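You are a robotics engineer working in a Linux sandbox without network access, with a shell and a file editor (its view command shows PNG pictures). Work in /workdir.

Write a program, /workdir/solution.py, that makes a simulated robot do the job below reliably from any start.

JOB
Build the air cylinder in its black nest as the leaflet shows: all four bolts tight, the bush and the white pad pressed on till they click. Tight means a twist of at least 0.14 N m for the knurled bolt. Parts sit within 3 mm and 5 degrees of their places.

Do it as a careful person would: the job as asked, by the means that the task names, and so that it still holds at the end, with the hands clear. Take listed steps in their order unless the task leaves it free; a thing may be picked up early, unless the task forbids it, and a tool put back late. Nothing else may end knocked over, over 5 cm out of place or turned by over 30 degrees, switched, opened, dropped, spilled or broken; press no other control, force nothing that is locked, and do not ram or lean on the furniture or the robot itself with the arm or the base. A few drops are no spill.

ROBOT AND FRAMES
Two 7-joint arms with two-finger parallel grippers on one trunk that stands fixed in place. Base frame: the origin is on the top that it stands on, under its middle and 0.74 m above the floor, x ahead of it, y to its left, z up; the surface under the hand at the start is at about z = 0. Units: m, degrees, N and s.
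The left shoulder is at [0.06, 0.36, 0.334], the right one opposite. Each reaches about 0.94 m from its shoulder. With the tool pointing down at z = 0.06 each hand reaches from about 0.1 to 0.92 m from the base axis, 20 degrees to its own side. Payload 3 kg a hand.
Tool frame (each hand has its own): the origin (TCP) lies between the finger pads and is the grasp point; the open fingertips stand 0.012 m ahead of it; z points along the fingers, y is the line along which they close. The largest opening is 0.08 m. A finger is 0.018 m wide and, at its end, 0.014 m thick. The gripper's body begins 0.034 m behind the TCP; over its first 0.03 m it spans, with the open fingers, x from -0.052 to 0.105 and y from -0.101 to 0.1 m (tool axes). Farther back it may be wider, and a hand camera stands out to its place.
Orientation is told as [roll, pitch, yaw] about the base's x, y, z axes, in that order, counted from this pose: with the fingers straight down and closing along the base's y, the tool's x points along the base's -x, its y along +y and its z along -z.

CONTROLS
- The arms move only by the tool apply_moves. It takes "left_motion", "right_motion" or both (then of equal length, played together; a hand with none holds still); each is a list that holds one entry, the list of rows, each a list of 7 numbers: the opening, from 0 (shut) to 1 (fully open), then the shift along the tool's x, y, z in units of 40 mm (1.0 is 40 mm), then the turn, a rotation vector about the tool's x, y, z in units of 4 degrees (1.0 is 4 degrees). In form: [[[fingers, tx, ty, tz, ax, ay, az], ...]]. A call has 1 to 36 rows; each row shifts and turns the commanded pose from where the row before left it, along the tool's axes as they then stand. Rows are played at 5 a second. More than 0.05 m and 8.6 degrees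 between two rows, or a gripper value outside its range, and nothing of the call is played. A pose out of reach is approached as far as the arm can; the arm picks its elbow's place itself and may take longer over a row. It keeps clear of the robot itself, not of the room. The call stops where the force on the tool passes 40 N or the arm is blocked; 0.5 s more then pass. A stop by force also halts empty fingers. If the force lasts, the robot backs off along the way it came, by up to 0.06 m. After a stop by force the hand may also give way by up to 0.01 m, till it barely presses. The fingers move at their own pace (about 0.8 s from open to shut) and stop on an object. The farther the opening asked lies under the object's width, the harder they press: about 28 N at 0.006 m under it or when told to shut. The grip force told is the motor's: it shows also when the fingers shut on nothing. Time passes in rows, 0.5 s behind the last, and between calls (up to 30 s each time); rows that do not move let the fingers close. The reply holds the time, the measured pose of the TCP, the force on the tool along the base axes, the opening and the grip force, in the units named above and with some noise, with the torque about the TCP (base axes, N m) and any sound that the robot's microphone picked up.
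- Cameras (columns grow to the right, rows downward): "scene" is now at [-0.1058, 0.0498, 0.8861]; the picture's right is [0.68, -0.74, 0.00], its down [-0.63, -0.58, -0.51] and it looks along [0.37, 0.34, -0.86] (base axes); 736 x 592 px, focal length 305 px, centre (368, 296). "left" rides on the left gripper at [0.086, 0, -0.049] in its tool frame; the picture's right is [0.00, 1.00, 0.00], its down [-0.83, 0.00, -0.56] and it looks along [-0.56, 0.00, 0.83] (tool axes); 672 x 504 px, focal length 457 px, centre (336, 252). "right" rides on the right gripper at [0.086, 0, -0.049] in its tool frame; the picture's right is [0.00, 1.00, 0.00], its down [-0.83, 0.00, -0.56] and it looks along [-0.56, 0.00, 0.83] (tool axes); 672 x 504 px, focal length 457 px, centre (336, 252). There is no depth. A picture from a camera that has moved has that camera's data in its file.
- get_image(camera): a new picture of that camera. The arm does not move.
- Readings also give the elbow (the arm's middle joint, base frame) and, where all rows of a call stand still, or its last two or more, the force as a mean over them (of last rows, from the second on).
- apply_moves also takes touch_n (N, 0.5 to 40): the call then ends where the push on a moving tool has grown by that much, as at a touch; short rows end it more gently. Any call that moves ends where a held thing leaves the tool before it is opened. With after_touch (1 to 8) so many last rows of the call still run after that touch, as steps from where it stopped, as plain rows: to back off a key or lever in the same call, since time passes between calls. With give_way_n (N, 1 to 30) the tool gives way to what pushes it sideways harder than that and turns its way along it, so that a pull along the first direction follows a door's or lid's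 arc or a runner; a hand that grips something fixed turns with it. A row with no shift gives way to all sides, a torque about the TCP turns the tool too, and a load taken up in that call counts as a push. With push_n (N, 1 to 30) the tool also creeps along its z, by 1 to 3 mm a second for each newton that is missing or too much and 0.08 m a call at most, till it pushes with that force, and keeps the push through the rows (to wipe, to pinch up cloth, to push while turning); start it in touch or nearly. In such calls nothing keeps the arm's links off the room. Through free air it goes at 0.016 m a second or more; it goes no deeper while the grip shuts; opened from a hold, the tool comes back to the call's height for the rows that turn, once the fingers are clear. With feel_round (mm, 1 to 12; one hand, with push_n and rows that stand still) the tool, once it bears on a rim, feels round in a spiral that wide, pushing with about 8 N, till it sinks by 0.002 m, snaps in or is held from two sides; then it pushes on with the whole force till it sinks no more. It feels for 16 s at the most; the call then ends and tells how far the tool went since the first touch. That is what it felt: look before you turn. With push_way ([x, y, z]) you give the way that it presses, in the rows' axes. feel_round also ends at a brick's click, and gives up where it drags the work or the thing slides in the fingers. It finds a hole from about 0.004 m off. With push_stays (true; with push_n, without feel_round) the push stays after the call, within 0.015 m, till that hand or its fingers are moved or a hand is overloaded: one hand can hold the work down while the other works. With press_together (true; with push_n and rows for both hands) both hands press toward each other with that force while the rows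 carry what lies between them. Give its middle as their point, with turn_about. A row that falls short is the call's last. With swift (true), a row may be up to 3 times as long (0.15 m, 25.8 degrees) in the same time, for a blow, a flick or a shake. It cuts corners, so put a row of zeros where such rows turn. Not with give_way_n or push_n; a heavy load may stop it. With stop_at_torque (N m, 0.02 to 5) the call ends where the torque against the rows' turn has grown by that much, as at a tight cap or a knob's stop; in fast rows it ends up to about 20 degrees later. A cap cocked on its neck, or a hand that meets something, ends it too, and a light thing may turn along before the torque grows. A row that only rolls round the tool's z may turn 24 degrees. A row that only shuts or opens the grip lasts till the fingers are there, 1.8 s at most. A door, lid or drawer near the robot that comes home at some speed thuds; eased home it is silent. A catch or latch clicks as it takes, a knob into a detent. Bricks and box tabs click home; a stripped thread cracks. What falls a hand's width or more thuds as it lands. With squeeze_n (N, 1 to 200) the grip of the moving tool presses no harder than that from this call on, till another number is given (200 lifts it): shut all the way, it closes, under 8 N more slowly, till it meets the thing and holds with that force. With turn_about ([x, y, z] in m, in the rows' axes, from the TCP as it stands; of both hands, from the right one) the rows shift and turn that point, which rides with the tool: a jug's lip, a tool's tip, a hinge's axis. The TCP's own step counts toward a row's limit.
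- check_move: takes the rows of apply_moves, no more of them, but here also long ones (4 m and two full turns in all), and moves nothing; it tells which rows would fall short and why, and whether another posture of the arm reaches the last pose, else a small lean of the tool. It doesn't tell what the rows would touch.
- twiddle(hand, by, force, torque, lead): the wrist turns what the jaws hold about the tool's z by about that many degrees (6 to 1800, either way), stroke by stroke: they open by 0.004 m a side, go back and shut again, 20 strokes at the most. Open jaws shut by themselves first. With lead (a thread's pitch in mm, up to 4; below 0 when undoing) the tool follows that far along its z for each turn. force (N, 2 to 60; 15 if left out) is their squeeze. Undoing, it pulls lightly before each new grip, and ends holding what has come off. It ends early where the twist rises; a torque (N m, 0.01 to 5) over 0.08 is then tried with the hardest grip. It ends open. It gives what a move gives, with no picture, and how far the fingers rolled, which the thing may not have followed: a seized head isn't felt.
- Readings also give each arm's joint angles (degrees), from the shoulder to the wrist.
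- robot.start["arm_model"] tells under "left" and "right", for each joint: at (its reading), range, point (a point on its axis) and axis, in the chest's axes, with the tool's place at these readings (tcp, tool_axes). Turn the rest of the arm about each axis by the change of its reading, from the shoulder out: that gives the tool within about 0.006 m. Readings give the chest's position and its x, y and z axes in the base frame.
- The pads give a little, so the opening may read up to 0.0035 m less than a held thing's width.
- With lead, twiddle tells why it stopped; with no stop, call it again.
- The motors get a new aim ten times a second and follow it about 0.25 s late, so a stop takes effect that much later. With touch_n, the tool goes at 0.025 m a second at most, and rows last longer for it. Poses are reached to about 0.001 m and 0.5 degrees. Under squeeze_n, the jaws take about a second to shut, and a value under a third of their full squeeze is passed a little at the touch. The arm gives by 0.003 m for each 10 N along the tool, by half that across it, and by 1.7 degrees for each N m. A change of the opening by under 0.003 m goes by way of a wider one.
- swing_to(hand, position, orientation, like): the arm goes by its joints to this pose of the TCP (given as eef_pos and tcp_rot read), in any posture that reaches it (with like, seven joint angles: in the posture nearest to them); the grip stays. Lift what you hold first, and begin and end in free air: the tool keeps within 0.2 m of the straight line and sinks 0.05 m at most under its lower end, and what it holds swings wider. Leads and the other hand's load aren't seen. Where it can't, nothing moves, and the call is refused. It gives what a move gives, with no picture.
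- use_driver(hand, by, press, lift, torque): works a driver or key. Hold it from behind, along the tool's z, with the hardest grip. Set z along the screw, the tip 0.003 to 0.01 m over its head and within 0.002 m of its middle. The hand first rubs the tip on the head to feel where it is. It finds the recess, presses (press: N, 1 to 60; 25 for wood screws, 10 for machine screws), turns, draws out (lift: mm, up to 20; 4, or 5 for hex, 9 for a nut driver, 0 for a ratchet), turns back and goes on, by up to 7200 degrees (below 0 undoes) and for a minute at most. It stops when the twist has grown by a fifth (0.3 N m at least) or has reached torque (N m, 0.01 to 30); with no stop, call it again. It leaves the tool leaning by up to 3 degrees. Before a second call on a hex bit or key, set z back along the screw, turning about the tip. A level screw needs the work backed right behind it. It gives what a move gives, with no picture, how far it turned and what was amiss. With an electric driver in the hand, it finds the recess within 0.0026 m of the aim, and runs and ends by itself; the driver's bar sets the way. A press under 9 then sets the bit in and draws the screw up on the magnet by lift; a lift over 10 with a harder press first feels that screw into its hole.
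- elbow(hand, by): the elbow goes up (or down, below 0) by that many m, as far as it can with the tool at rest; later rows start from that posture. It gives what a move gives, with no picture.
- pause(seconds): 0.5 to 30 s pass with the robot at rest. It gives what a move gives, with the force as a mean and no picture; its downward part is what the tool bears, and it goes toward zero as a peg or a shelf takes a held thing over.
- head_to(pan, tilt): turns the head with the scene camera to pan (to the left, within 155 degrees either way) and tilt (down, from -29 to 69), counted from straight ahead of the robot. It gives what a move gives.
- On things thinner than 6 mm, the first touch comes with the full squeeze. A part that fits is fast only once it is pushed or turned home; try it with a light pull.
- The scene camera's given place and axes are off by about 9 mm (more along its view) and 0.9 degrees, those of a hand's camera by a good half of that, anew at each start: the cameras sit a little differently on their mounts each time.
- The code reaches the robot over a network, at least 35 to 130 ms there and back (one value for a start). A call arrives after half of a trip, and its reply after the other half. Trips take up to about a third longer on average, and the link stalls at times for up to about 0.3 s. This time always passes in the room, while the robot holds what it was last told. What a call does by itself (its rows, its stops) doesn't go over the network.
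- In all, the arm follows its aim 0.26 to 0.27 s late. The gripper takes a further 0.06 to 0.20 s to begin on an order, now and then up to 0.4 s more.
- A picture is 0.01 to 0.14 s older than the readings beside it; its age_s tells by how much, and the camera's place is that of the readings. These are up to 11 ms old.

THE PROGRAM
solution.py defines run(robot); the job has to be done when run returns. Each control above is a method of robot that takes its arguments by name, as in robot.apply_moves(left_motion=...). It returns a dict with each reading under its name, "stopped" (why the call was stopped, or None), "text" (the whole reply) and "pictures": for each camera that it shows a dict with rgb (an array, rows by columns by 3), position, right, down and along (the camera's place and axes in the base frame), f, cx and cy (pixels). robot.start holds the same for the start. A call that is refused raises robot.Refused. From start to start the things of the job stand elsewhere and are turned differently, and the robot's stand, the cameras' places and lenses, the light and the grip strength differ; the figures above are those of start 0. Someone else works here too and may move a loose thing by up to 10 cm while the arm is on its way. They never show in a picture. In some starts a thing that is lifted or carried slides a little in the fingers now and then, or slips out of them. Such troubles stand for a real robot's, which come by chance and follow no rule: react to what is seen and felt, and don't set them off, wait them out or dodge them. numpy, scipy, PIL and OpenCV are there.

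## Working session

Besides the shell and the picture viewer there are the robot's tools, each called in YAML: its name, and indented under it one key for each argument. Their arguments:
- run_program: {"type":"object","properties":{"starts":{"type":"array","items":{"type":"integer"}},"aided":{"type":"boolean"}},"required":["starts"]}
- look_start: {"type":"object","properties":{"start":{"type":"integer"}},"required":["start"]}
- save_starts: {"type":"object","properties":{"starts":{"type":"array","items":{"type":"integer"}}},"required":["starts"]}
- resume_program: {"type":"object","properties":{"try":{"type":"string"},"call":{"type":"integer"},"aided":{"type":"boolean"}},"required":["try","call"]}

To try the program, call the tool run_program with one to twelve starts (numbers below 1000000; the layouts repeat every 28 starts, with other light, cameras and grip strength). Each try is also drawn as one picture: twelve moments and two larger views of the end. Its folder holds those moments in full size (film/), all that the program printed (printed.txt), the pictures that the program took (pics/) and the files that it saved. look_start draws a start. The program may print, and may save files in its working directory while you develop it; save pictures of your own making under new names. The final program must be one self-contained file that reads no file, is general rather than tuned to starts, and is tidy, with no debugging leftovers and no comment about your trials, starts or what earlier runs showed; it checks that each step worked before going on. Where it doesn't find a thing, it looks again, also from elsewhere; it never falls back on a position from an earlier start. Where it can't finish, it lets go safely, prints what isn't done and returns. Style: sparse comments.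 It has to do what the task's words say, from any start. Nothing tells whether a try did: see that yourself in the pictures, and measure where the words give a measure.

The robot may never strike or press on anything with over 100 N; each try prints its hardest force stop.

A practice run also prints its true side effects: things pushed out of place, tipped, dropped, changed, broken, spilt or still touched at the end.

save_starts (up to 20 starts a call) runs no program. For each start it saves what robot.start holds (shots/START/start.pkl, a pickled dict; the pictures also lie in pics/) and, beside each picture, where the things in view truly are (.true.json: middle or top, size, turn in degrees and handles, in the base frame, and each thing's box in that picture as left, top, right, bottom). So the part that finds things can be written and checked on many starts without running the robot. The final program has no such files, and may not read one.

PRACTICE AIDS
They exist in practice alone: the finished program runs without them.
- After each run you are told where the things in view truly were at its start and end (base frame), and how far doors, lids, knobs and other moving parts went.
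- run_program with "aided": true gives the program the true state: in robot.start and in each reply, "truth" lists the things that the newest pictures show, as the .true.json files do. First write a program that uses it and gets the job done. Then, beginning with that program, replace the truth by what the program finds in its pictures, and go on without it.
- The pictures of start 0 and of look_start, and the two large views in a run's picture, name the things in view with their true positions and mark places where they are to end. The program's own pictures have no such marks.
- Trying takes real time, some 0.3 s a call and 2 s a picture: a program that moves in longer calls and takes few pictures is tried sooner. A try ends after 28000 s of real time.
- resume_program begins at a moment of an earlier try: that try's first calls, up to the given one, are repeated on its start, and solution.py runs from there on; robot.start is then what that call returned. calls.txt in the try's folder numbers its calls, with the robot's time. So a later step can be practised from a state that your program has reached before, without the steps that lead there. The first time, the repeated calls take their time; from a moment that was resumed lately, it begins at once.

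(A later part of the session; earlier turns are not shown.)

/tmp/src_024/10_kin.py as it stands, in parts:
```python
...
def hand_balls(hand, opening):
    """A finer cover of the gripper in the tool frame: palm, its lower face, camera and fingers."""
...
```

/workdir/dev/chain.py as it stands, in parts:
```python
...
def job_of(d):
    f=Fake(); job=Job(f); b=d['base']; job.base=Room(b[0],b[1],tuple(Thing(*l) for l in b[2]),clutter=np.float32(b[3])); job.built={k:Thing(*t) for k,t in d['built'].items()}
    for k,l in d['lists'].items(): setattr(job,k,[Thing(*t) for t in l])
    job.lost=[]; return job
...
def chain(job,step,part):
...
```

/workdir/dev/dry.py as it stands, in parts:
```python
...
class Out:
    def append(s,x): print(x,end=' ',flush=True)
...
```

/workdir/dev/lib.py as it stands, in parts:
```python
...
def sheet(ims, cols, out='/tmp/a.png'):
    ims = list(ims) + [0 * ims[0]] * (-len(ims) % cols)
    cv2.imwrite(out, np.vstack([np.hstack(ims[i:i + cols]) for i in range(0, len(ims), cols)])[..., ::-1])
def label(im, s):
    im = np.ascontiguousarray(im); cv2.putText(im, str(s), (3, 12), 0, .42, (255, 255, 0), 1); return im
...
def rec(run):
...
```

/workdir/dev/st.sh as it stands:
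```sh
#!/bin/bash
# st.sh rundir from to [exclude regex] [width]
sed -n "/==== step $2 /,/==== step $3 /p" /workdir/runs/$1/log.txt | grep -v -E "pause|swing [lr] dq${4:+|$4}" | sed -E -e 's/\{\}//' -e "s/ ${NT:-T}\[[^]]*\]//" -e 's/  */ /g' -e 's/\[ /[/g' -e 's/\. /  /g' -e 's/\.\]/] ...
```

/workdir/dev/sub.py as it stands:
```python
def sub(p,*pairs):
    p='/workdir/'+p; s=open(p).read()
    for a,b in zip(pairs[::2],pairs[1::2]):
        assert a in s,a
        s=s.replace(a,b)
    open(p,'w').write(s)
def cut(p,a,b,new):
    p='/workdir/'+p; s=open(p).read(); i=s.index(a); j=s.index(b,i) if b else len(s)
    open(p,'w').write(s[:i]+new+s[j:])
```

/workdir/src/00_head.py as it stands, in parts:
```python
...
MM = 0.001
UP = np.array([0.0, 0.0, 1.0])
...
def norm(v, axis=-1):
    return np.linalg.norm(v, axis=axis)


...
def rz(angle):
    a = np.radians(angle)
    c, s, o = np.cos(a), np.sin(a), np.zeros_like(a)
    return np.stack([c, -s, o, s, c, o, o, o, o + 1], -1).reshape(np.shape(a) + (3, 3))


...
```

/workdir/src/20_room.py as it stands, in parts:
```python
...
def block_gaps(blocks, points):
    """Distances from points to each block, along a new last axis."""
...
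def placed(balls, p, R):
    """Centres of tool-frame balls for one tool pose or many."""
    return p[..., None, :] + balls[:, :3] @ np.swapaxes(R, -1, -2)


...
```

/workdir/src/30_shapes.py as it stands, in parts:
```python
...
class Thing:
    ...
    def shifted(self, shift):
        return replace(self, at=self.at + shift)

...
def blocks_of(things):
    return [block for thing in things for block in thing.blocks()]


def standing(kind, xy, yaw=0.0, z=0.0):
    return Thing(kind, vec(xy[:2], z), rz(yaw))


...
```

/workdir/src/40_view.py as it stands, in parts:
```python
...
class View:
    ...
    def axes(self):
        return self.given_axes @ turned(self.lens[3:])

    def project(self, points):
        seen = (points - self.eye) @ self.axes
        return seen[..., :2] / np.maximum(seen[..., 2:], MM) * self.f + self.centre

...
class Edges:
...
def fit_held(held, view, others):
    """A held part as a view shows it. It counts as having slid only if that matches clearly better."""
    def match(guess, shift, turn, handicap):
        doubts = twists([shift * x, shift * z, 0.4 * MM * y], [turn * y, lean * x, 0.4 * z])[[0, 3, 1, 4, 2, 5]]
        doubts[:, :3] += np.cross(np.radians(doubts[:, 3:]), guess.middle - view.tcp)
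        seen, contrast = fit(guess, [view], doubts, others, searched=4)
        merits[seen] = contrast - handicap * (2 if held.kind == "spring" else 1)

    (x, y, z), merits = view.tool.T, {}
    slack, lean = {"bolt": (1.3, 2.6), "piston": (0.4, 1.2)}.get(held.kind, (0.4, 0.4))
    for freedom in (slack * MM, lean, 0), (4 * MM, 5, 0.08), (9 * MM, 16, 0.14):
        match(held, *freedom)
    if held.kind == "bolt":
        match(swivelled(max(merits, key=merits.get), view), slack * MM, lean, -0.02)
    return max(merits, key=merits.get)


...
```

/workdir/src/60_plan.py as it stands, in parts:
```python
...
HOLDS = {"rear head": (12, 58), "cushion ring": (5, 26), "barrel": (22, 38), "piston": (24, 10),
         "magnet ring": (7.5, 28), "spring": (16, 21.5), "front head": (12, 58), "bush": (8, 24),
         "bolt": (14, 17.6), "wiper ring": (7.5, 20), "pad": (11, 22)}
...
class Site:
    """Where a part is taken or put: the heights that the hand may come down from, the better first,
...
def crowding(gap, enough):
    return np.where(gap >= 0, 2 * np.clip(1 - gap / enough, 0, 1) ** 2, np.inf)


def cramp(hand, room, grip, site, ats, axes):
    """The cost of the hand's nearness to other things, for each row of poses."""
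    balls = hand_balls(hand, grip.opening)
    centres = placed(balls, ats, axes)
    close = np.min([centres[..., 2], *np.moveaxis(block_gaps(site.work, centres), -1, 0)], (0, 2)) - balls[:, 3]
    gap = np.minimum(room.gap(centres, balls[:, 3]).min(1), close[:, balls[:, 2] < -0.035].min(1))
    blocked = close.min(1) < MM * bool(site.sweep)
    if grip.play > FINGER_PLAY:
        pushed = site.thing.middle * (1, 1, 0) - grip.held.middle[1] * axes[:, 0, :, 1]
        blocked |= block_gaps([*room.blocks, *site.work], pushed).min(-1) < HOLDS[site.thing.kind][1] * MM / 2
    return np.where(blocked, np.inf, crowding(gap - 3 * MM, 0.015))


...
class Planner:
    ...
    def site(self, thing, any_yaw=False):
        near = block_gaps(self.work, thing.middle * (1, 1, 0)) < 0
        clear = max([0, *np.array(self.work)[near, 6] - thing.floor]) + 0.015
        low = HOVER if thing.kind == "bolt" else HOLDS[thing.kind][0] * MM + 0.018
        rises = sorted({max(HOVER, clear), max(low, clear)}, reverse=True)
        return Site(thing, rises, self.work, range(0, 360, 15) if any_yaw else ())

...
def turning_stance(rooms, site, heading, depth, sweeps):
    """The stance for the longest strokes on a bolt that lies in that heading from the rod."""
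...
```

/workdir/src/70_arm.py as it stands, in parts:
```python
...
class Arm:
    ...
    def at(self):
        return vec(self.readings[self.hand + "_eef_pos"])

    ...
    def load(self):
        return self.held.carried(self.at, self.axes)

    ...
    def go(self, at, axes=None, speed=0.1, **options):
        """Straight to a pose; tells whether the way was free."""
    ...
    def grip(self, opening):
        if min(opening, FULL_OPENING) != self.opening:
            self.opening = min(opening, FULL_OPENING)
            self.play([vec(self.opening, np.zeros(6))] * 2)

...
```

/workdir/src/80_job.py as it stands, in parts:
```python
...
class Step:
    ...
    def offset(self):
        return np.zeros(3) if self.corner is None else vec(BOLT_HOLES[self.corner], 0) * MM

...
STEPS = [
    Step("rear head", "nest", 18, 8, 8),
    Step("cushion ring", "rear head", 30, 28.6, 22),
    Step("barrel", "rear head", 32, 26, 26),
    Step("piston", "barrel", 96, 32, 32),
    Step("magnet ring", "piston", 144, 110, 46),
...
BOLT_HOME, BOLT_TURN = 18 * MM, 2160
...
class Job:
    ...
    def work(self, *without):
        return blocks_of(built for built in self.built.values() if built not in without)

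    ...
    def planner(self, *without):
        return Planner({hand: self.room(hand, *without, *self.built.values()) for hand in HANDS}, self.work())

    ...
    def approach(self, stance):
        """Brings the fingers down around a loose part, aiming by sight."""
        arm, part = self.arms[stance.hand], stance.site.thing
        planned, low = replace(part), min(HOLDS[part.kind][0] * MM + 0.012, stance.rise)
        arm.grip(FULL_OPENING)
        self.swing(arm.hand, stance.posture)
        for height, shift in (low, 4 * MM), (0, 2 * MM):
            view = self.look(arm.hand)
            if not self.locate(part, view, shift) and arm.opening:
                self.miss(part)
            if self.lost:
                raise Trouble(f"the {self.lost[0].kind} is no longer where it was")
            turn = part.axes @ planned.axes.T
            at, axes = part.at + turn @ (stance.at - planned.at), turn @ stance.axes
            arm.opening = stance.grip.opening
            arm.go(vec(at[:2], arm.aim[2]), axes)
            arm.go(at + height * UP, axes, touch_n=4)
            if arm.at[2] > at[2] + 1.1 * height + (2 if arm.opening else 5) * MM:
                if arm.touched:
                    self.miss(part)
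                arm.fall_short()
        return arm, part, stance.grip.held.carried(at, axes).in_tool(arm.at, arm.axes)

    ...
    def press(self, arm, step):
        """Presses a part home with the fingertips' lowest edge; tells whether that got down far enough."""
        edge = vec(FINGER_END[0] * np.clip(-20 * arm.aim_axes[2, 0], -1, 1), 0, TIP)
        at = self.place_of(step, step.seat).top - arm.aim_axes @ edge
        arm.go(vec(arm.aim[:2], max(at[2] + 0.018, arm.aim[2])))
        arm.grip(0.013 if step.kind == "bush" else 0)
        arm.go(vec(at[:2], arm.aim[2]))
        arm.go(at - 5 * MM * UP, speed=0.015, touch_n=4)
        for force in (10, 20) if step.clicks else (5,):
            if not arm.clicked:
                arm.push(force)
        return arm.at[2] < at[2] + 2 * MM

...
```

```bash
cd /workdir && cat dev/chain.py; cat dev/e11.py; cat dev/modes.py; sed -n 1146p runs/024_start153/log.txt | cut -c200-700; sed -n 1200p runs/024_start153/log.txt | cut -c200-700
```

```text
exec(open('/workdir/dev/dry.py').read().split('class Out')[0])
TILTS={'rear head':(90,180),'front head':(90,180),'bush':(71,71,180),'pad':(90,180),'piston':(96,),'bolt':(86.8,)}
def job_of(d):
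    f=Fake(); job=Job(f); b=d['base']; job.base=Room(b[0],b[1],tuple(Thing(*l) for l in b[2]),clutter=np.float32(b[3])); job.built={k:Thing(*t) for k,t in d['built'].items()}
    for k,l in d['lists'].items(): setattr(job,k,[Thing(*t) for t in l])
    job.lost=[]; return job
def searches(run):
    f=open(f'/workdir/runs/{run}/rec.pkl','rb'); S=[]
    while True:
        try: a=pickle.load(f)
        except Exception: return S
        if a[0]=='search': S.append(a)
def chain(job,step,part):
    t0=time.time(); f=job.arms['left'].robot
    for _ in range(5):
        if step.kind=='bolt': job.fixtures+=[t for t in job.loose if t.kind=='bolt' and t is not part]; job.loose=[t for t in job.loose if t not in job.fixtures]
        st=replace(step,release=112) if step.kind=='bush' and part.is_fallen else step
        try: m=job.plan(st)
        except Trouble: print('NONE',end=' '); break
        if not m.put: print('PINCH' if m.take.grip.opening else 'DRAW',(m.take.site.slide[:2]*1000).round(),end=' '); m.take.site.thing.at+=m.take.site.slide; m.take.site.thing.at[2]-=m.take.site.thing.floor; continue
        if any(m.put.site.slide): print('RAKE',(m.put.site.slide[:2]*1000).round(),end=' '); part.at+=m.put.site.slide; continue
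        lean=lambda s: round(np.degrees(np.arcsin(s.axes[2,0])))
        final=m.put.site.thing.at[2]==st.release*MM; sp=m.put.grip.held.carried(m.put.at,m.put.axes)
        print(f"[{m.take.site.thing.kind[:4]} {m.take.hand[0]}{'E'*int(abs(m.take.grip.held.axis[1])>.7)}{'A'*(m.take.grip is not m.put.grip)} {lean(m.take)}>{lean(m.put)} t{sp.tilt:.0f} c{m.take.cost:.0f}/{m.put.cost:.0f}]",end=' ')
        arm=job.arms[m.take.hand]
        try: job.swing(arm.hand,m.take.posture)
        except Trouble: print('NOPATH1',end=' '); arm.readings.update(f.rep(arm.hand,m.take.posture))
        job.loose.remove(m.take.site.thing); arm.held=m.put.grip.held
        try: job.swing(arm.hand,m.put.posture)
        except Trouble: print('NOPATH2',end=' '); arm.readings.update(f.rep(arm.hand,m.put.posture))
        arm.held=None
        if final: print('OK',end=' '); break
        job.loose.append(resting(sp.kind,sp.middle,sp.yaw,0 if sp.tilt<40 else TILTS.get(sp.kind,(90,))[0] if sp.tilt<130 else 180))
        if m.take.site.thing is part: part=job.loose[-1]
    print('cpu %.0f'%(time.time()-t0),flush=True)
def case(run,k=-1):
    a=searches(run)[k]; job=job_of(a[7]); p=Thing(*a[4]); job.loose.append(p); return job,next(s for s in STEPS if s.name==a[6]),p
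def _layout(job):
    P = {t.kind: t.at[:2] for t in job.others()}
    def d(n):
        K = pickle.load(open(f'/workdir/data/det{n}.pkl', 'rb'))['known']
        return sum(norm(at[:2] - P[k]) for k, at, yaw in K if k in ('piston', 'barrel', 'nest', 'spring'))
    return min(range(28), key=d)
exec(open('/workdir/dev/modes.py').read())
_survey1, _take1, _fasten1 = Job.survey, Job.take, Job.fasten
def _survey2(s):
    _survey1(s); _last['layout'] = n = _layout(s); _last['mode'] = MODES.get(n, {}); _last['dropped'] = set(); LOG('MODE', n, _last['mode'])
_rng = np.random.default_rng(SEED)
def _take2(s, stance):
    _take1(s, stance); arm = s.arms[stance.hand]; kind = arm.held.kind
    step = next(x for x in STEPS if x.name not in s.built); mode = _last['mode'].get(step.name)
    if not mode or step.kind != kind or step.name in _last['dropped']: return
    _last['dropped'].add(step.name); grip = Grip(arm.held, FULL_OPENING - .012); ways = s.planner(); best = None
    spots = [p for p in s.spots(standing('piston' if kind == 'bolt' else kind, (0, 0))) if p.yaw == 0]; g = s.goal(step); hi = g.thing.at[2] + g.rises[0]
    if mode == 'level': sites = [Site(standing(kind, p.at, y, _rng.uniform(.08, .16)), (.01,), s.work()) for p in spots[:4] for y in (0, 45)]
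    if mode == 'tilted': sites = [Site(resting(kind, p.at, y, 75 if kind != 'front head' else 100, .04), (.01,), s.work()) for p in spots[:4] for y in range(0, 360, 30)] + [Site(resting(kind, p.at, y, 60, .05), (.01,), s.work()) for p in spots[:4] for y in range(0, 360, 30)]
    if mode == 'work': sites = [Site(standing(kind, g.thing.at + rz(_rng.uniform(0, 360))[0] * _rng.uniform(.012, .045), g.thing.yaw + 20, hi), (.01,), s.work()) for _ in range(3)]
    if mode == 'mid': sites = [Site(standing(kind, (g.thing.at + s.taken.at) / 2, y, (hi + .07) / 2 + z), (.01,), s.work()) for y in (0, 45) for z in (0.02, .08)]
    for site in sites: best = ways.stance(arm.hand, grip, site, best.cost - .3 if best else 30) or best
    if not best: LOG('NO DROP STANCE'); return
    s.swing(arm.hand, best.posture); LOG('TEST DROP', mode, _s(arm.load)); s.lost.append(arm.load); arm.held = None; arm.grip(FULL_OPENING); arm.call('pause', seconds=2)
    raise Trouble('test drop ' + step.name)
_do1 = Job.do
def _do2(s, step):
    try: _do1(s, step)
    except Trouble as e:
        LOG('STEP FAILED', step.name, e); print('STEP FAILED', step.name, e)
        for a in s.arms.values(): a.held = None; a.grip(FULL_OPENING)
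        s.lost.clear(); s.built[step.name] = s.place_of(step, step.seat)
        if step.kind in ('rear head', 'barrel', 'piston', 'front head'): raise
ATTEMPTS = 6
Job.survey, Job.take, Job.do = _survey2, _take2, _do2
Job.fasten = lambda s, b: _fasten1(s, b) if _last['layout'] in FASTEN else None
SEED = 2
FASTEN = ()
MODES = {10: {'bolt 1':'level', 'pad':'level'}, 11: {'spring':'tilted', 'bush':'level'}, 12: {'piston':'level', 'wiper ring': 'work'},
 13: {'rear head':'tilted', 'bolt 2':'work'}, 9: {'barrel':'tilted','front head':'level'}, 16: {'cushion ring':'work', 'bolt 4': 'mid'},
 7: {'magnet ring':'work','bush':'work'}, 19: {'spring':'work', 'front head':'mid'}, 3: {'piston':'mid','pad':'work'}}
  95  -3  49 -21] stopped in row 5 (right hand): it sank and bears again, or is held from two sides; the commanded pose is now t {'the right tool went since the first touch': [-0.0009, 0.0006, -0.0207], 'heard': 'snap'}
4   4  96  -2  48 -22] stopped in row 5 (right hand): it sank and bears again, or is held from two sides; the commanded pose is now t {'the right tool went since the first touch': [-0.0003, -0.0023, -0.0112], 'heard': 'snap'}
```

```bash
cd /workdir && cat > dev/turn2.py <<'E'
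exec(open('/workdir/dev/chain.py').read())
seen=set()
for run in sorted(glob.glob('/workdir/runs/02[4-8]_*'))[::-1]:
    try: job=job_of(pickle.load(open(run+'/state12.pkl','rb')))
    except Exception as e: continue
    key=(*(job.built['nest'].at[:2]*50).round(),round(job.base.left_wall*20))
    if key in seen: continue
    seen.add(key); print(run[-8:],job.built['nest'].at[:2]*1000,round(job.base.left_wall,2),end=' ')
    for step in STEPS[8:12]:
        bolt=job.built[step.name]; site=Site(standing("bolt", bolt.at, 0, BOLT_HOME), (0.04, 0.028), job.work(bolt))
        heading = job.built["front head"].yaw + np.degrees(np.arctan2(step.offset[1], step.offset[0]))
        for depth,sw in (9*MM,(50,40,30,20)),(13*MM,(20,)):
            s=turning_stance(job.planner().rooms,site,heading,depth,sw)
            if not s: print('NONE',end=' '); continue
            B=hand_balls(s.hand,s.grip.opening); c=placed(B,s.at,s.axes)
            c=np.array([(c-bolt.at)@rz(a).T+bolt.at for a in np.linspace(-1,1,21)*s.site.sweep])
            g=lambda ts:(block_gaps(blocks_of(ts),c).min(-1)-B[:,3]).min()*1000
            print(f"{s.hand[0]} p{np.degrees(np.arcsin(s.axes[2,0])):.0f} s{s.site.sweep} rod{g([job.built['piston']]):.1f} bush{g([job.built['bush']]):.0f} b{g([job.built[t.name] for t in STEPS[8:12] if t is not step]):.1f}",end=', ')
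        print('|',end=' ')
    print(flush=True)
E
OMP_NUM_THREADS=1 python dev/turn2.py
```

```text
start222 [329.87 215.01] 0.55 r p0 s40 rod4.1 bush10 b6.4, r p0 s20 rod4.7 bush6 b5.6, | r p0 s40 rod6.2 bush10 b6.1, r p0 s20 rod13.2 bush10 b6.0, | r p0 s50 rod3.8 bush10 b6.1, r p0 s20 rod3.8 bush6 b5.6, | r p0 s50 rod4.4 bush10 b6.4, r p0 s20 rod5.8 bush6 b5.9, | 
start219 [330.07 364.65] 0.69 r p6 s40 rod5.2 bush10 b5.3, r p6 s20 rod11.3 bush10 b4.7, | r p0 s40 rod3.8 bush10 b6.3, r p0 s20 rod11.1 bush8 b5.5, | r p0 s50 rod4.6 bush10 b5.4, r p0 s20 rod13.0 bush10 b5.0, | r p0 s50 rod4.2 bush10 b6.3, r p0 s20 rod4.2 bush6 b5.9, | 
start215 [279.45 265.3 ] 0.6 r p0 s40 rod4.8 bush10 b6.3, r p0 s20 rod7.9 bush7 b5.5, | r p0 s50 rod4.8 bush10 b5.4, r p0 s20 rod12.3 bush9 b4.9, | r p0 s50 rod4.7 bush10 b5.9, r p0 s20 rod13.2 bush10 b5.3, | r p0 s50 rod2.7 bush10 b5.4, r p0 s20 rod2.7 bush6 b5.5, | 
start210 [329.78 264.92] 0.59 r p0 s40 rod5.1 bush10 b5.0, r p0 s20 rod10.7 bush8 b5.2, | r p0 s40 rod5.3 bush10 b6.3, r p0 s20 rod9.5 bush8 b5.6, | r p0 s50 rod4.7 bush10 b5.8, r p0 s20 rod4.8 bush6 b5.2, | r p0 s50 rod4.9 bush10 b5.0, r p0 s20 rod11.7 bush9 b4.6, | 
start207 [329.49 365.07] 0.7 r p6 s40 rod3.8 bush10 b5.5, r p6 s20 rod12.7 bush11 b5.6, | r p0 s40 rod5.0 bush10 b6.2, r p0 s20 rod11.9 bush9 b5.7, | r p0 s50 rod4.9 bush10 b6.0, r p0 s20 rod5.1 bush6 b5.3, | r p0 s50 rod5.0 bush10 b5.6, r p0 s20 rod5.0 bush6 b5.0, | 
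start204 [330.13 214.75] 0.55 r p0 s40 rod4.6 bush10 b5.8, r p0 s20 rod7.8 bush6 b5.2, | r p0 s40 rod5.9 bush10 b5.9, r p0 s20 rod5.8 bush6 b5.6, | r p0 s50 rod3.9 bush10 b5.8, r p0 s20 rod3.9 bush6 b5.2, | r p0 s50 rod4.1 bush10 b6.3, r p0 s20 rod7.2 bush7 b5.6, | 
start198 [329.87 465.14] 0.79 l p18 s40 rod4.1 bush13 b6.3, l p18 s20 rod3.5 bush10 b5.3, | l p-36 s30 rod5.1 bush11 b3.2, l p-30 s20 rod6.4 bush9 b3.0, | r p-24 s30 rod4.7 bush13 b7.3, l p24 s20 rod3.5 bush10 b5.9, | r p-36 s20 rod3.5 bush10 b3.5, l p-30 s20 rod2.1 bush7 b3.2, | 
start160 [330.1 465.1] 0.79 l p24 s40 rod5.0 bush14 b6.7, l p18 s20 rod4.3 bush10 b6.4, | l p-30 s30 rod1.5 bush9 b1.1, l p-30 s20 rod5.0 bush9 b1.0, | r p-24 s30 rod5.7 bush14 b7.8, l p24 s20 rod4.9 bush10 b6.9, | r p-36 s20 rod3.3 bush10 b3.4, l p-30 s20 rod1.2 bush7 b2.9, | 
start153 [330.25 264.61] 0.59 r p0 s40 rod4.9 bush10 b4.2, r p0 s20 rod11.3 bush9 b5.5, | r p0 s40 rod4.6 bush10 b3.3, r p0 s20 rod9.7 bush8 b2.0, | r p0 s50 rod4.0 bush10 b5.8, r p0 s20 rod4.0 bush6 b5.4, | r p0 s50 rod4.2 bush10 b5.1, r p0 s20 rod4.2 bush6 b5.4, | 
```

```bash
cd /workdir && python - <<'E'
exec(open('dev/sub.py').read())
sub('src/60_plan.py', '''    blocked = close.min(1) < MM * bool(site.sweep)
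''','''    blocked = close.min(1) < 0
''','''    return np.where(blocked, np.inf, crowding(gap - 3 * MM, 0.015))''',
'''    cost = crowding(gap - 3 * MM, 0.015) + (crowding(close.min(1) - MM, 5 * MM) if site.sweep else 0)
    return np.where(blocked, np.inf, cost)''')
sub('src/40_view.py','''        match(held, *freedom)
''','''        match(held, *freedom)
    if not held.is_low:
        match(held.shifted(-0.015 * UP), 8 * MM, 5, 0.1)
''')
sub('src/80_job.py','''            arm.go(at + height * UP, axes, touch_n=4)
''','''            if arm.go(at + height * UP, axes, touch_n=4) and (lag := arm.at[2] - at[2]) > 1.5 * MM > height:
                arm.go(at - lag * UP, axes, touch_n=4)
''','arm.go(at - 5 * MM * UP, speed=0.015, touch_n=4)','arm.go(at - 5 * MM * UP, speed=0.008, touch_n=4)')
E
cat > /tmp/h.py <<'E'
exec(open('/workdir/dev/lib.py').read())
V,F,L=rec('028_start212'); done=set()
_f=fit
def fit(*a,**k):
    r=_f(*a,**k); print(f'{r[1]:.2f}',(r[0].middle*1000).round(),end=' '); return r
for f in F:
    if f['caller']=='fit_held' and f['thing'].kind=='piston' and f['ids'][0] not in done:
        v=V[f['ids'][0]]; done.add(v.id); r=fit_held(f['thing'],v,f['others']); print('=>',r.middle*1000,round(r.tilt),[(t['centre'],t['tilt']) for t in v.truth if t['name']=='piston'])
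E
OMP_NUM_THREADS=1 python /tmp/h.py
```

```text
0.25 [445. 262. 126.] 0.33 [445. 262. 120.] 0.15 [436. 254. 131.] 0.42 [441. 258. 103.] => [440.67 258.22 103.26] 4 [([0.445, 0.263, 0.108], 0)]
0.31 [330. 264. 181.] 0.34 [331. 264. 177.] 0.34 [331. 264. 177.] 0.45 [331. 264. 171.] => [330.78 264.29 171.06] 2 [([0.331, 0.264, 0.169], 0)]
0.27 [332. 266. 187.] 0.32 [334. 267. 182.] 0.40 [333. 266. 175.] 0.36 [335. 267. 168.] => [331.51 265.84 187.22] 0 [([0.332, 0.266, 0.175], 3)]
0.27 [331. 266. 187.] 0.35 [333. 267. 180.] 0.38 [335. 267. 175.] 0.39 [334. 267. 169.] => [334.4  267.01 168.9 ] 4 [([0.332, 0.266, 0.175], 3)]
0.29 [332. 265. 187.] 0.33 [335. 266. 181.] 0.37 [337. 266. 175.] 0.39 [335. 266. 168.] => [335.47 265.96 168.37] 4 [([0.333, 0.265, 0.175], 3)]
0.32 [190. 165. 125.] 0.39 [191. 166. 119.] 0.39 [191. 167. 119.] 0.35 [192. 170. 107.] => [190.32 165.46 125.41] 0 [([0.191, 0.166, 0.114], 3)]
0.29 [190. 165. 126.] 0.33 [190. 167. 122.] 0.39 [190. 167. 116.] 0.42 [190. 167. 111.] => [189.59 167.17 111.1 ] 2 [([0.19, 0.166, 0.114], 2)]
0.32 [190. 165. 126.] 0.37 [190. 165. 121.] 0.39 [190. 165. 115.] 0.45 [190. 165. 115.] => [189.61 165.03 115.05] 2 [([0.19, 0.166, 0.115], 2)]
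0.31 [190. 165. 126.] 0.34 [190. 167. 123.] 0.36 [190. 166. 114.] 0.37 [191. 169. 110.] => [190.03 164.93 125.64] 1 [([0.19, 0.166, 0.114], 1)]
0.30 [190. 165. 126.] 0.36 [190. 165. 120.] 0.37 [190. 165. 119.] 0.35 [192. 169. 108.] => [190.12 164.66 126.05] 0 [([0.19, 0.166, 0.115], 2)]
0.29 [190. 166. 126.] 0.35 [191. 166. 120.] 0.36 [190. 166. 119.] 0.37 [192. 169. 113.] => [190.35 165.58 126.05] 0 [([0.19, 0.167, 0.115], 2)]
0.26 [190. 165. 126.] 0.34 [190. 164. 120.] 0.36 [189. 163. 117.] 0.51 [190. 165. 112.] => [189.87 164.65 112.09] 1 [([0.19, 0.164, 0.112], 1)]
```

```bash
cd /workdir && cat > /tmp/h2.py <<'E'
exec(open('/workdir/dev/lib.py').read())
ims=[]
for run,ids in ('028_start212',(269,279,309)),('028_start204',None),('028_start219',None),('028_start198',None):
    V,F,L=rec(run)
    ids=ids or [next(f['ids'][0] for f in F if f['caller']=='fit_held' and f['thing'].kind=='piston')]
    for i in ids:
        v=V[i]; im=np.uint8(255*(v.rgb[170:504,236:436]/255)**.7)[::-1,::-1]; ims.append(label(cv2.resize(im,None,fx=1.5,fy=1.5,interpolation=cv2.INTER_CUBIC),i))
sheet(ims,6)
print([v.project(v.tcp+v.tool[:,2]*z*MM+v.tool[:,0]*5*MM) for z in (-12,-6,0,6,12,100)])
E
OMP_NUM_THREADS=1 python /tmp/h2.py
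```

```text
[array([308.52, 528.42]), array([310.18, 491.87]), array([311.65, 459.59]), array([312.96, 430.87]), array([314.13, 405.15]), array([323.35, 202.85])]
```

View /tmp/a.png

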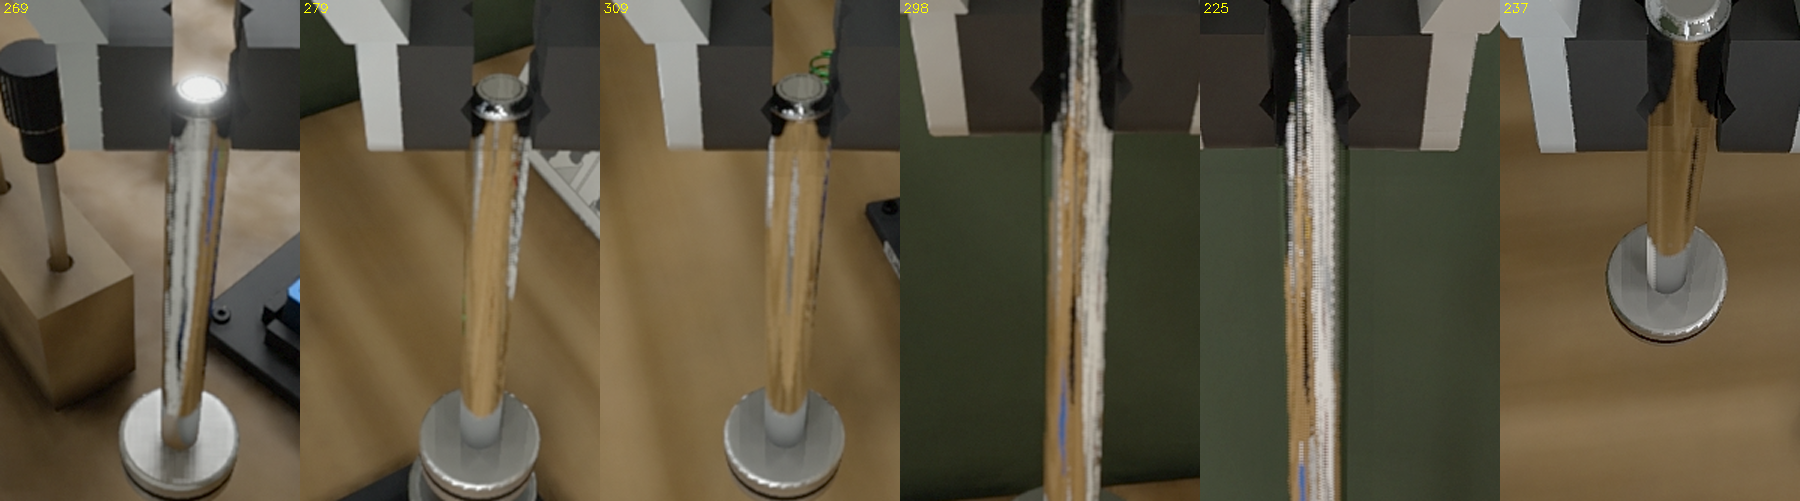

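```bash
cd /workdir && python - <<'E'
exec(open('dev/sub.py').read())
sub('src/40_view.py','''    if not held.is_low:
        match(held.shifted(-0.015 * UP), 8 * MM, 5, 0.1)
''','''    for drop in np.arange(4, HOLDS[held.kind][0], 4) * MM:
        match(held.shifted(-drop * UP), 2.5 * MM, 4, 0.1)
''')
E
OMP_NUM_THREADS=1 python /tmp/h.py | sed -E 's/\[[0-9. ]+\] //g'
cat > /tmp/h3.py <<'E'
exec(open('/workdir/dev/lib.py').read())
for run in sorted(glob.glob('/workdir/runs/028_*'))[int(sys.argv[1])::2]:
    V,F,L=rec(run.split('/')[-1]); done=set(); t0=time.time()
    for f in F:
        if f['caller']=='fit_held' and f['ids'][0] not in done:
            v=V[f['ids'][0]]; done.add(v.id); r=fit_held(f['thing'],v,f['others']); tr=[t for t in v.truth if t['name'].endswith(r.kind)]; del V[v.id]
            if not tr: continue
            tr=min(tr,key=lambda t:norm(t['centre']-r.middle)); e=(r.middle-tr['centre'])*1000; e0=(f['res'].middle-tr['centre'])*1000
            if norm(e-e0)>1 or norm(e)>3 and r.kind!='rear head': print(run[-3:],v.id,r.kind,'err',e,'plain',e0,tr['tilt'],round(r.tilt))
    print(run,len(done),time.time()-t0,flush=True)
E
export OMP_NUM_THREADS=1; python /tmp/h3.py 0 > /tmp/o0 & python /tmp/h3.py 1 > /tmp/o1; wait; cat /tmp/o0 /tmp/o1
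```

```text
0.25 0.33 0.15 0.32 0.35 0.41 0.50 0.50 => 0 [([0.445, 0.263, 0.108], 0)]
0.31 0.34 0.34 0.39 0.45 0.45 0.45 0.36 => 1 [([0.331, 0.264, 0.169], 0)]
0.27 0.32 0.40 0.35 0.42 0.43 0.41 0.39 => 2 [([0.332, 0.266, 0.175], 3)]
0.27 0.35 0.38 0.34 0.42 0.44 0.43 0.37 => 2 [([0.332, 0.266, 0.175], 3)]
0.29 0.33 0.37 0.35 0.44 0.44 0.42 0.37 => 2 [([0.333, 0.265, 0.175], 3)]
0.32 0.39 0.39 0.39 0.44 0.38 0.36 0.34 => 2 [([0.191, 0.166, 0.114], 3)]
0.29 0.33 0.39 0.38 0.43 0.39 0.41 0.38 => 0 [([0.19, 0.166, 0.114], 2)]
0.32 0.37 0.39 0.37 0.45 0.45 0.41 0.39 => 2 [([0.19, 0.166, 0.115], 2)]
0.31 0.34 0.36 0.38 0.42 0.42 0.36 0.35 => 2 [([0.19, 0.166, 0.114], 1)]
0.30 0.36 0.37 0.37 0.42 0.41 0.36 0.35 => 2 [([0.19, 0.166, 0.115], 2)]
0.29 0.35 0.36 0.36 0.41 0.37 0.37 0.35 => 2 [([0.19, 0.167, 0.115], 2)]
0.26 0.34 0.36 0.34 0.47 0.51 0.51 0.47 => 1 [([0.19, 0.164, 0.112], 1)]
/workdir/runs/028_start198 42 9.211607694625854
204 933 wiper ring err [-0.42 -0.7  -0.1 ] plain [-0.6   0.17 -1.37] 4 1
/workdir/runs/028_start204 52 10.208818912506104
207 238 cushion ring err [-0.68  0.62 -3.81] plain [-0.68  0.62  0.19] 0 0
207 380 magnet ring err [-0.7  -0.17 -3.61] plain [-0.7  -0.17  0.39] 0 0
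207 384 magnet ring err [-0.7   0.05 -3.72] plain [-0.7   0.05  0.28] 0 0
207 1132 wiper ring err [ 0.17  0.48 -4.95] plain [ 0.17  0.48 -0.95] 0 0
207 1139 wiper ring err [-0.05 -0.79 -0.31] plain [-0.15  0.05 -1.1 ] 0 0
/workdir/runs/028_start207 53 10.824749231338501
/workdir/runs/028_start209 49 9.452611446380615
212 269 piston err [ 0.41 -0.31 -0.21] plain [ 0.32 -0.53 17.84] 0 0
212 279 piston err [-0.11  0.46  0.29] plain [-0.62 -0.1  12.39] 0 1
212 286 piston err [ 1.59  0.53 -1.11] plain [-0.49 -0.16 12.22] 3 2
212 292 piston err [ 1.59  0.73 -1.32] plain [-0.62 -0.04 12.06] 3 2
212 298 piston err [ 1.09  0.44 -1.61] plain [-0.81 -0.07 11.72] 3 2
212 309 piston err [-0.58 -0.37  0.81] plain [-0.68 -0.54 11.41] 3 2
212 316 piston err [-0.18 -0.08  2.74] plain [ 0.08 -0.92 11.64] 2 0
212 322 piston err [-0.39 -0.92  0.07] plain [-0.18 -1.19 10.96] 2 2
212 328 piston err [-0.06 -1.14  1.24] plain [ 0.03 -1.07 11.64] 1 2
212 334 piston err [ 0.13 -1.18  0.53] plain [ 0.12 -1.34 11.05] 2 2
212 340 piston err [ 0.33 -1.26  1.34] plain [ 0.35 -1.42 11.05] 2 2
212 353 piston err [-0.13  0.65  0.1 ] plain [ 0.01  0.99 13.88] 1 1
/workdir/runs/028_start212 23 6.282088756561279
219 197 barrel err [-0.35  0.26 -1.38] plain [-0.3   0.29 -0.32] 0 0
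/workdir/runs/028_start219 44 10.268154621124268
201 924 wiper ring err [ 0.31 -0.43 -0.  ] plain [ 0.39 -0.62 -1.56] 1 1
/workdir/runs/028_start201 45 9.553121566772461
206 402 magnet ring err [-0.24  0.7  -3.88] plain [-0.24  0.7   0.12] 1 0
206 406 magnet ring err [-1.13  0.32 -3.36] plain [-1.13  0.32  0.64] 1 0
/workdir/runs/028_start206 54 11.501035928726196
208 331 magnet ring err [-0.64  0.14 -2.97] plain [-0.64  0.14  1.03] 0 0
/workdir/runs/028_start208 51 10.160760402679443
/workdir/runs/028_start210 52 10.981924772262573
/workdir/runs/028_start215 46 9.651454448699951
222 328 magnet ring err [0.56 0.38 0.49] plain [0.2  0.25 6.72] 1 1
222 332 magnet ring err [ 0.48 -0.36  0.61] plain [-1.49 -1.21  3.23] 3 3
222 985 wiper ring err [ 0.56  2.9  -1.1 ] plain [ 0.56  2.9  -1.1 ] 7 0
222 990 wiper ring err [ 0.14  2.83 -1.35] plain [ 0.14  2.83 -1.35] 7 1
/workdir/runs/028_start222 45 9.552021980285645
```

```bash
cd /workdir && python - <<'E'
exec(open('dev/sub.py').read())
sub('src/40_view.py','''        merits[seen] = contrast - handicap * (2 if held.kind == "spring" else 1)
''','''        merits.setdefault(seen, contrast - handicap * (2 if held.kind == "spring" else 1))
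''')
E
export OMP_NUM_THREADS=1; python /tmp/h3.py 0 > /tmp/o0 & python /tmp/h3.py 1 > /tmp/o1; wait; cat /tmp/o0 /tmp/o1 | grep -v -E "^212|workdir"; dev/st.sh 028_start222 4 5 'err|is_gone' 200 | tail -22;  dev/st.sh 028_start222 12 13 'err|is_gone' 200 | tail -24
```

```text
204 933 wiper ring err [-0.42 -0.7  -0.1 ] plain [-0.6   0.17 -1.37] 4 1
207 1139 wiper ring err [-0.05 -0.79 -0.31] plain [-0.15  0.05 -1.1 ] 0 0
219 197 barrel err [-0.35  0.26 -1.38] plain [-0.3   0.29 -0.32] 0 0
201 924 wiper ring err [ 0.31 -0.43 -0.  ] plain [ 0.39 -0.62 -1.56] 1 1
222 328 magnet ring err [0.56 0.38 0.49] plain [0.2  0.25 6.72] 1 1
222 332 magnet ring err [ 0.48 -0.36  0.61] plain [-1.49 -1.21  3.23] 3 3
222 985 wiper ring err [ 0.56  2.9  -1.1 ] plain [ 0.56  2.9  -1.1 ] 7 0
222 990 wiper ring err [ 0.14  2.83 -1.35] plain [ 0.14  2.83 -1.35] 7 1
fit match [317] magnet ring [220.5 43.6 71.2] yaw -127.6 lean [0.5 0.5] moved [-0.3 -0.4 -0.1] c 0.66 TRUE [221 44 76] z[0.071, 0.081] yaw -83.0 tilt 1
fit match [317] magnet ring [220.5 43.6 71.2] yaw -127.6 lean [0.5 0.5] moved [-0.3 -0.4 -0.1] c 0.66 TRUE [221 44 76] z[0.071, 0.081] yaw -83.0 tilt 1
>> put magnet ring stance magnet ring right rise 69 [330.9 215.8 123.7] [0 0 22.5] q[63 24 2 107 -1 49 43] cost 0.4 held [0 0 9.1]
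fit match [328] magnet ring [331.2 216.3 180.1] yaw 22.5 lean [-0.6 -0.2] moved [-0.2 0 -0.3] c 0.15 TRUE [331 216 178] z[0.174, 0.183] yaw 68.0 tilt 1
fit match [328] magnet ring [329.6 215.5 176.5] yaw 22.5 lean [-3.3 -1.3] moved [-1.8 -0.8 -4] c 0.31 TRUE [331 216 178] z[0.174, 0.183] yaw 68.0 tilt 1
fit match [328] magnet ring [325.6 213.8 181.4] yaw 22.5 lean [-7.6 -3.1] moved [-5.9 -2.5 1] c 0.28 TRUE [331 216 178] z[0.174, 0.183] yaw 68.0 tilt 1
fit locate [328] piston [331 215.6 32] yaw -0.0 moved [0.1 -0.2 0] c 0.59 TRUE [331 216 88] z[0.032, 0.144] yaw -136.0 tilt 0
 329 apply r o0 d[-1.9 -0.2 0] -> [332.5 215.5 192.5] [-0.3 3.2 22.4] F[-0.3 -1.2 -0.8] w26.0 
 330 apply r touch_n: 5.0 o0 d[-1.3 0 24] -> [331.7 215.6 167] [-0.2 3.2 22.4] F[0.4 0 -0.5] w26.0 
fit match [332] magnet ring [330.5 214.8 150.6] yaw 22.4 lean [-0.2 0.1] moved [-0.1 0 0] c 0.30 TRUE [332 216 152] z[0.147, 0.158] yaw 67.0 tilt 3
fit match [332] magnet ring [332.3 215.5 148] yaw 22.4 lean [2.4 1.1] moved [1.7 0.7 -2.6] c 0.56 TRUE [332 216 152] z[0.147, 0.158] yaw 67.0 tilt 3
fit match [332] magnet ring [332.3 215.6 148] yaw 22.4 lean [2.4 1.1] moved [1.7 0.8 -2.6] c 0.56 TRUE [332 216 152] z[0.147, 0.158] yaw 67.0 tilt 3
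fit locate [332] piston [330.8 215.6 32] yaw -0.0 moved [-0.2 -0.1 0] c 0.62 TRUE [331 216 88] z[0.032, 0.144] yaw -136.0 tilt 0
 333 apply r o0 d[3.1 0 0.2] -> [329.2 215.1 167.9] [0.1 0.7 22.4] F[-0.2 0.5 0.6] w26.0 
 334 apply r touch_n: 5.0 o0 d[0 0 1.4] -> [329.1 215.1 166.8] [0.1 0.2 22.5] F[0.4 -0.3 0.1] w26.0 
 335 apply r touch_n: 6.0 o0 d[-0.2 0.1 37.5] -> [329.7 215.2 130.2] [0.1 0.2 22.4] F[-0.4 -0.7 -0.6] w26.0 
 336 apply r o34 -> [329.7 215.2 130.2] [0.1 0.2 22.4] F[-0.7 0.2 -0.5] w34.2 
>> confirm magnet ring 
 337 apply r o34 d[0.4 -0.1 -62.9] -> [329.5 215.8 193.9] [0.1 0.2 22.4] F[0.1 0.2 -0.4] w34.2 
 338 apply r o80 -> [329.5 216.2 194.4] [0.1 0.2 22.4] F[-1.1 -0.2 0.3] w79.7 
fit locate [342] magnet ring [331 216.1 46] yaw -0.0 moved [0.2 0.6 0] c 0.43 TRUE [331 216 51] z[0.046, 0.055] yaw 67.0 tilt 0
==== step 5 spring after call 342 real 712 cpu 73
fit match [981] wiper ring [332 217 180.4] yaw 97.1 lean [-0.1 -0.2] moved [0.1 0 0] c 0.29 TRUE [332 215 186] z[0.18, 0.193] yaw 172.0 tilt 7
fit match [981] wiper ring [332 216.6 180.5] yaw 97.1 lean [-0.3 1] moved [0.1 -0.4 0.1] c 0.28 TRUE [332 215 186] z[0.18, 0.193] yaw 172.0 tilt 7
fit match [981] wiper ring [332 216.7 180.5] yaw 97.1 lean [-0.2 0.8] moved [0.1 -0.2 0.1] c 0.29 TRUE [332 215 186] z[0.18, 0.193] yaw 172.0 tilt 7
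fit locate [981] front head [330.1 214.7 90] yaw -0.7 moved [-1.2 -0.7 0] c 0.54 TRUE [330 215 101] z[0.09, 0.112] yaw -91.0 tilt 0
 982 apply r o0 d[2.1 1.8 0] -> [329.3 212 193] [-0.1 -0.1 97.3] F[0.2 0.9 0.4] w18.9 
 983 apply r touch_n: 5.0 o0 d[0 0 28.5] -> [328.9 212 164.3] [-0.1 0 97.3] F[0.8 0.4 -0.5] w18.9 
fit match [985] wiper ring [329.6 213.9 152.4] yaw 97.0 lean [-0.1 -0.2] moved [0 0 0] c 0.28 TRUE [329 211 158] z[0.152, 0.165] yaw 172.0 tilt 7
fit match [985] wiper ring [329.7 213.3 152.7] yaw 97.0 lean [-0.3 1.6] moved [0.1 -0.6 0.3] c 0.28 TRUE [329 211 158] z[0.152, 0.165] yaw 172.0 tilt 7
fit match [985] wiper ring [329.8 213 152.8] yaw 97.0 lean [-0.4 2.2] moved [0.2 -0.9 0.4] c 0.28 TRUE [329 211 158] z[0.152, 0.165] yaw 172.0 tilt 7
fit locate [985] front head [330.2 215 90] yaw -0.7 moved [0.1 0.3 0] c 0.54 TRUE [330 215 101] z[0.09, 0.112] yaw -91.0 tilt 0
 986 apply r o0 d[-0.3 -0.2 0] -> [329 212 164.2] [-0.1 0 97.3] F[-0.5 -0.1 -0.4] w18.9 
 987 apply r touch_n: 5.0 o0 d[0 0 4] -> [329.2 212.5 160.1] [-0.1 -0.1 97.3] F[-0.4 -0.8 -0.7] w18.9 
 988 apply r touch_n: 6.0 o0 d[0 0 16.1] -> [330.7 213.8 152.7] [-0.3 -0.4 97.3] F[-0.6 1.7 0.2] w18.9 TOUCH 
fit match [990] wiper ring [331.2 214.9 141.1] yaw 97.1 lean [-0.2 -0.5] moved [0 0 0] c 0.29 TRUE [331 212 147] z[0.141, 0.153] yaw 172.0 tilt 7
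fit match [990] wiper ring [331.4 213.8 141.6] yaw 97.1 lean [-0.5 2] moved [0.2 -1 0.5] c 0.30 TRUE [331 212 147] z[0.141, 0.153] yaw 172.0 tilt 7
fit match [990] wiper ring [331.4 213.9 141.6] yaw 97.1 lean [-0.5 1.9] moved [0.2 -1 0.4] c 0.30 TRUE [331 212 147] z[0.141, 0.153] yaw 172.0 tilt 7
 991 apply r push_n: 10.0, feel_round: 3.0 o0 -> [330.5 215.3 144.3] [-0.3 0 97.4] F[0.1 0.5 1.2] w18.9 stopped in row 5 (right hand): it sank and bears again, or is held from two sides; the commanded
 992 apply r touch_n: 6.0 o0 d[0 0 0.3] -> [330.5 215.5 144.2] [-0.3 -0.1 97.4] F[0.3 -0.1 1.9] w18.9 
 993 apply r o27 -> [330.3 215.1 143.3] [-0.3 0 97.4] F[-0.8 0 -0.3] w27.0 
>> confirm wiper ring 
 994 apply r o27 d[0 0 -48.5] -> [330.6 215.3 193.1] [-0.3 0 97.4] F[0.6 0.9 -0.2] w27.0 
 995 apply r o80 -> [330.7 215.6 193.2] [-0.3 -0.1 97.4] F[0.3 0 0.5] w80.2 
fit locate [997] wiper ring [330.2 215.4 121] yaw -0.0 moved [0 0.4 0] c 0.48 TRUE [330 215 126] z[0.121, 0.13] yaw 174.0 tilt 0
==== step 13 pad after call 997 real 2488 cpu 115
```

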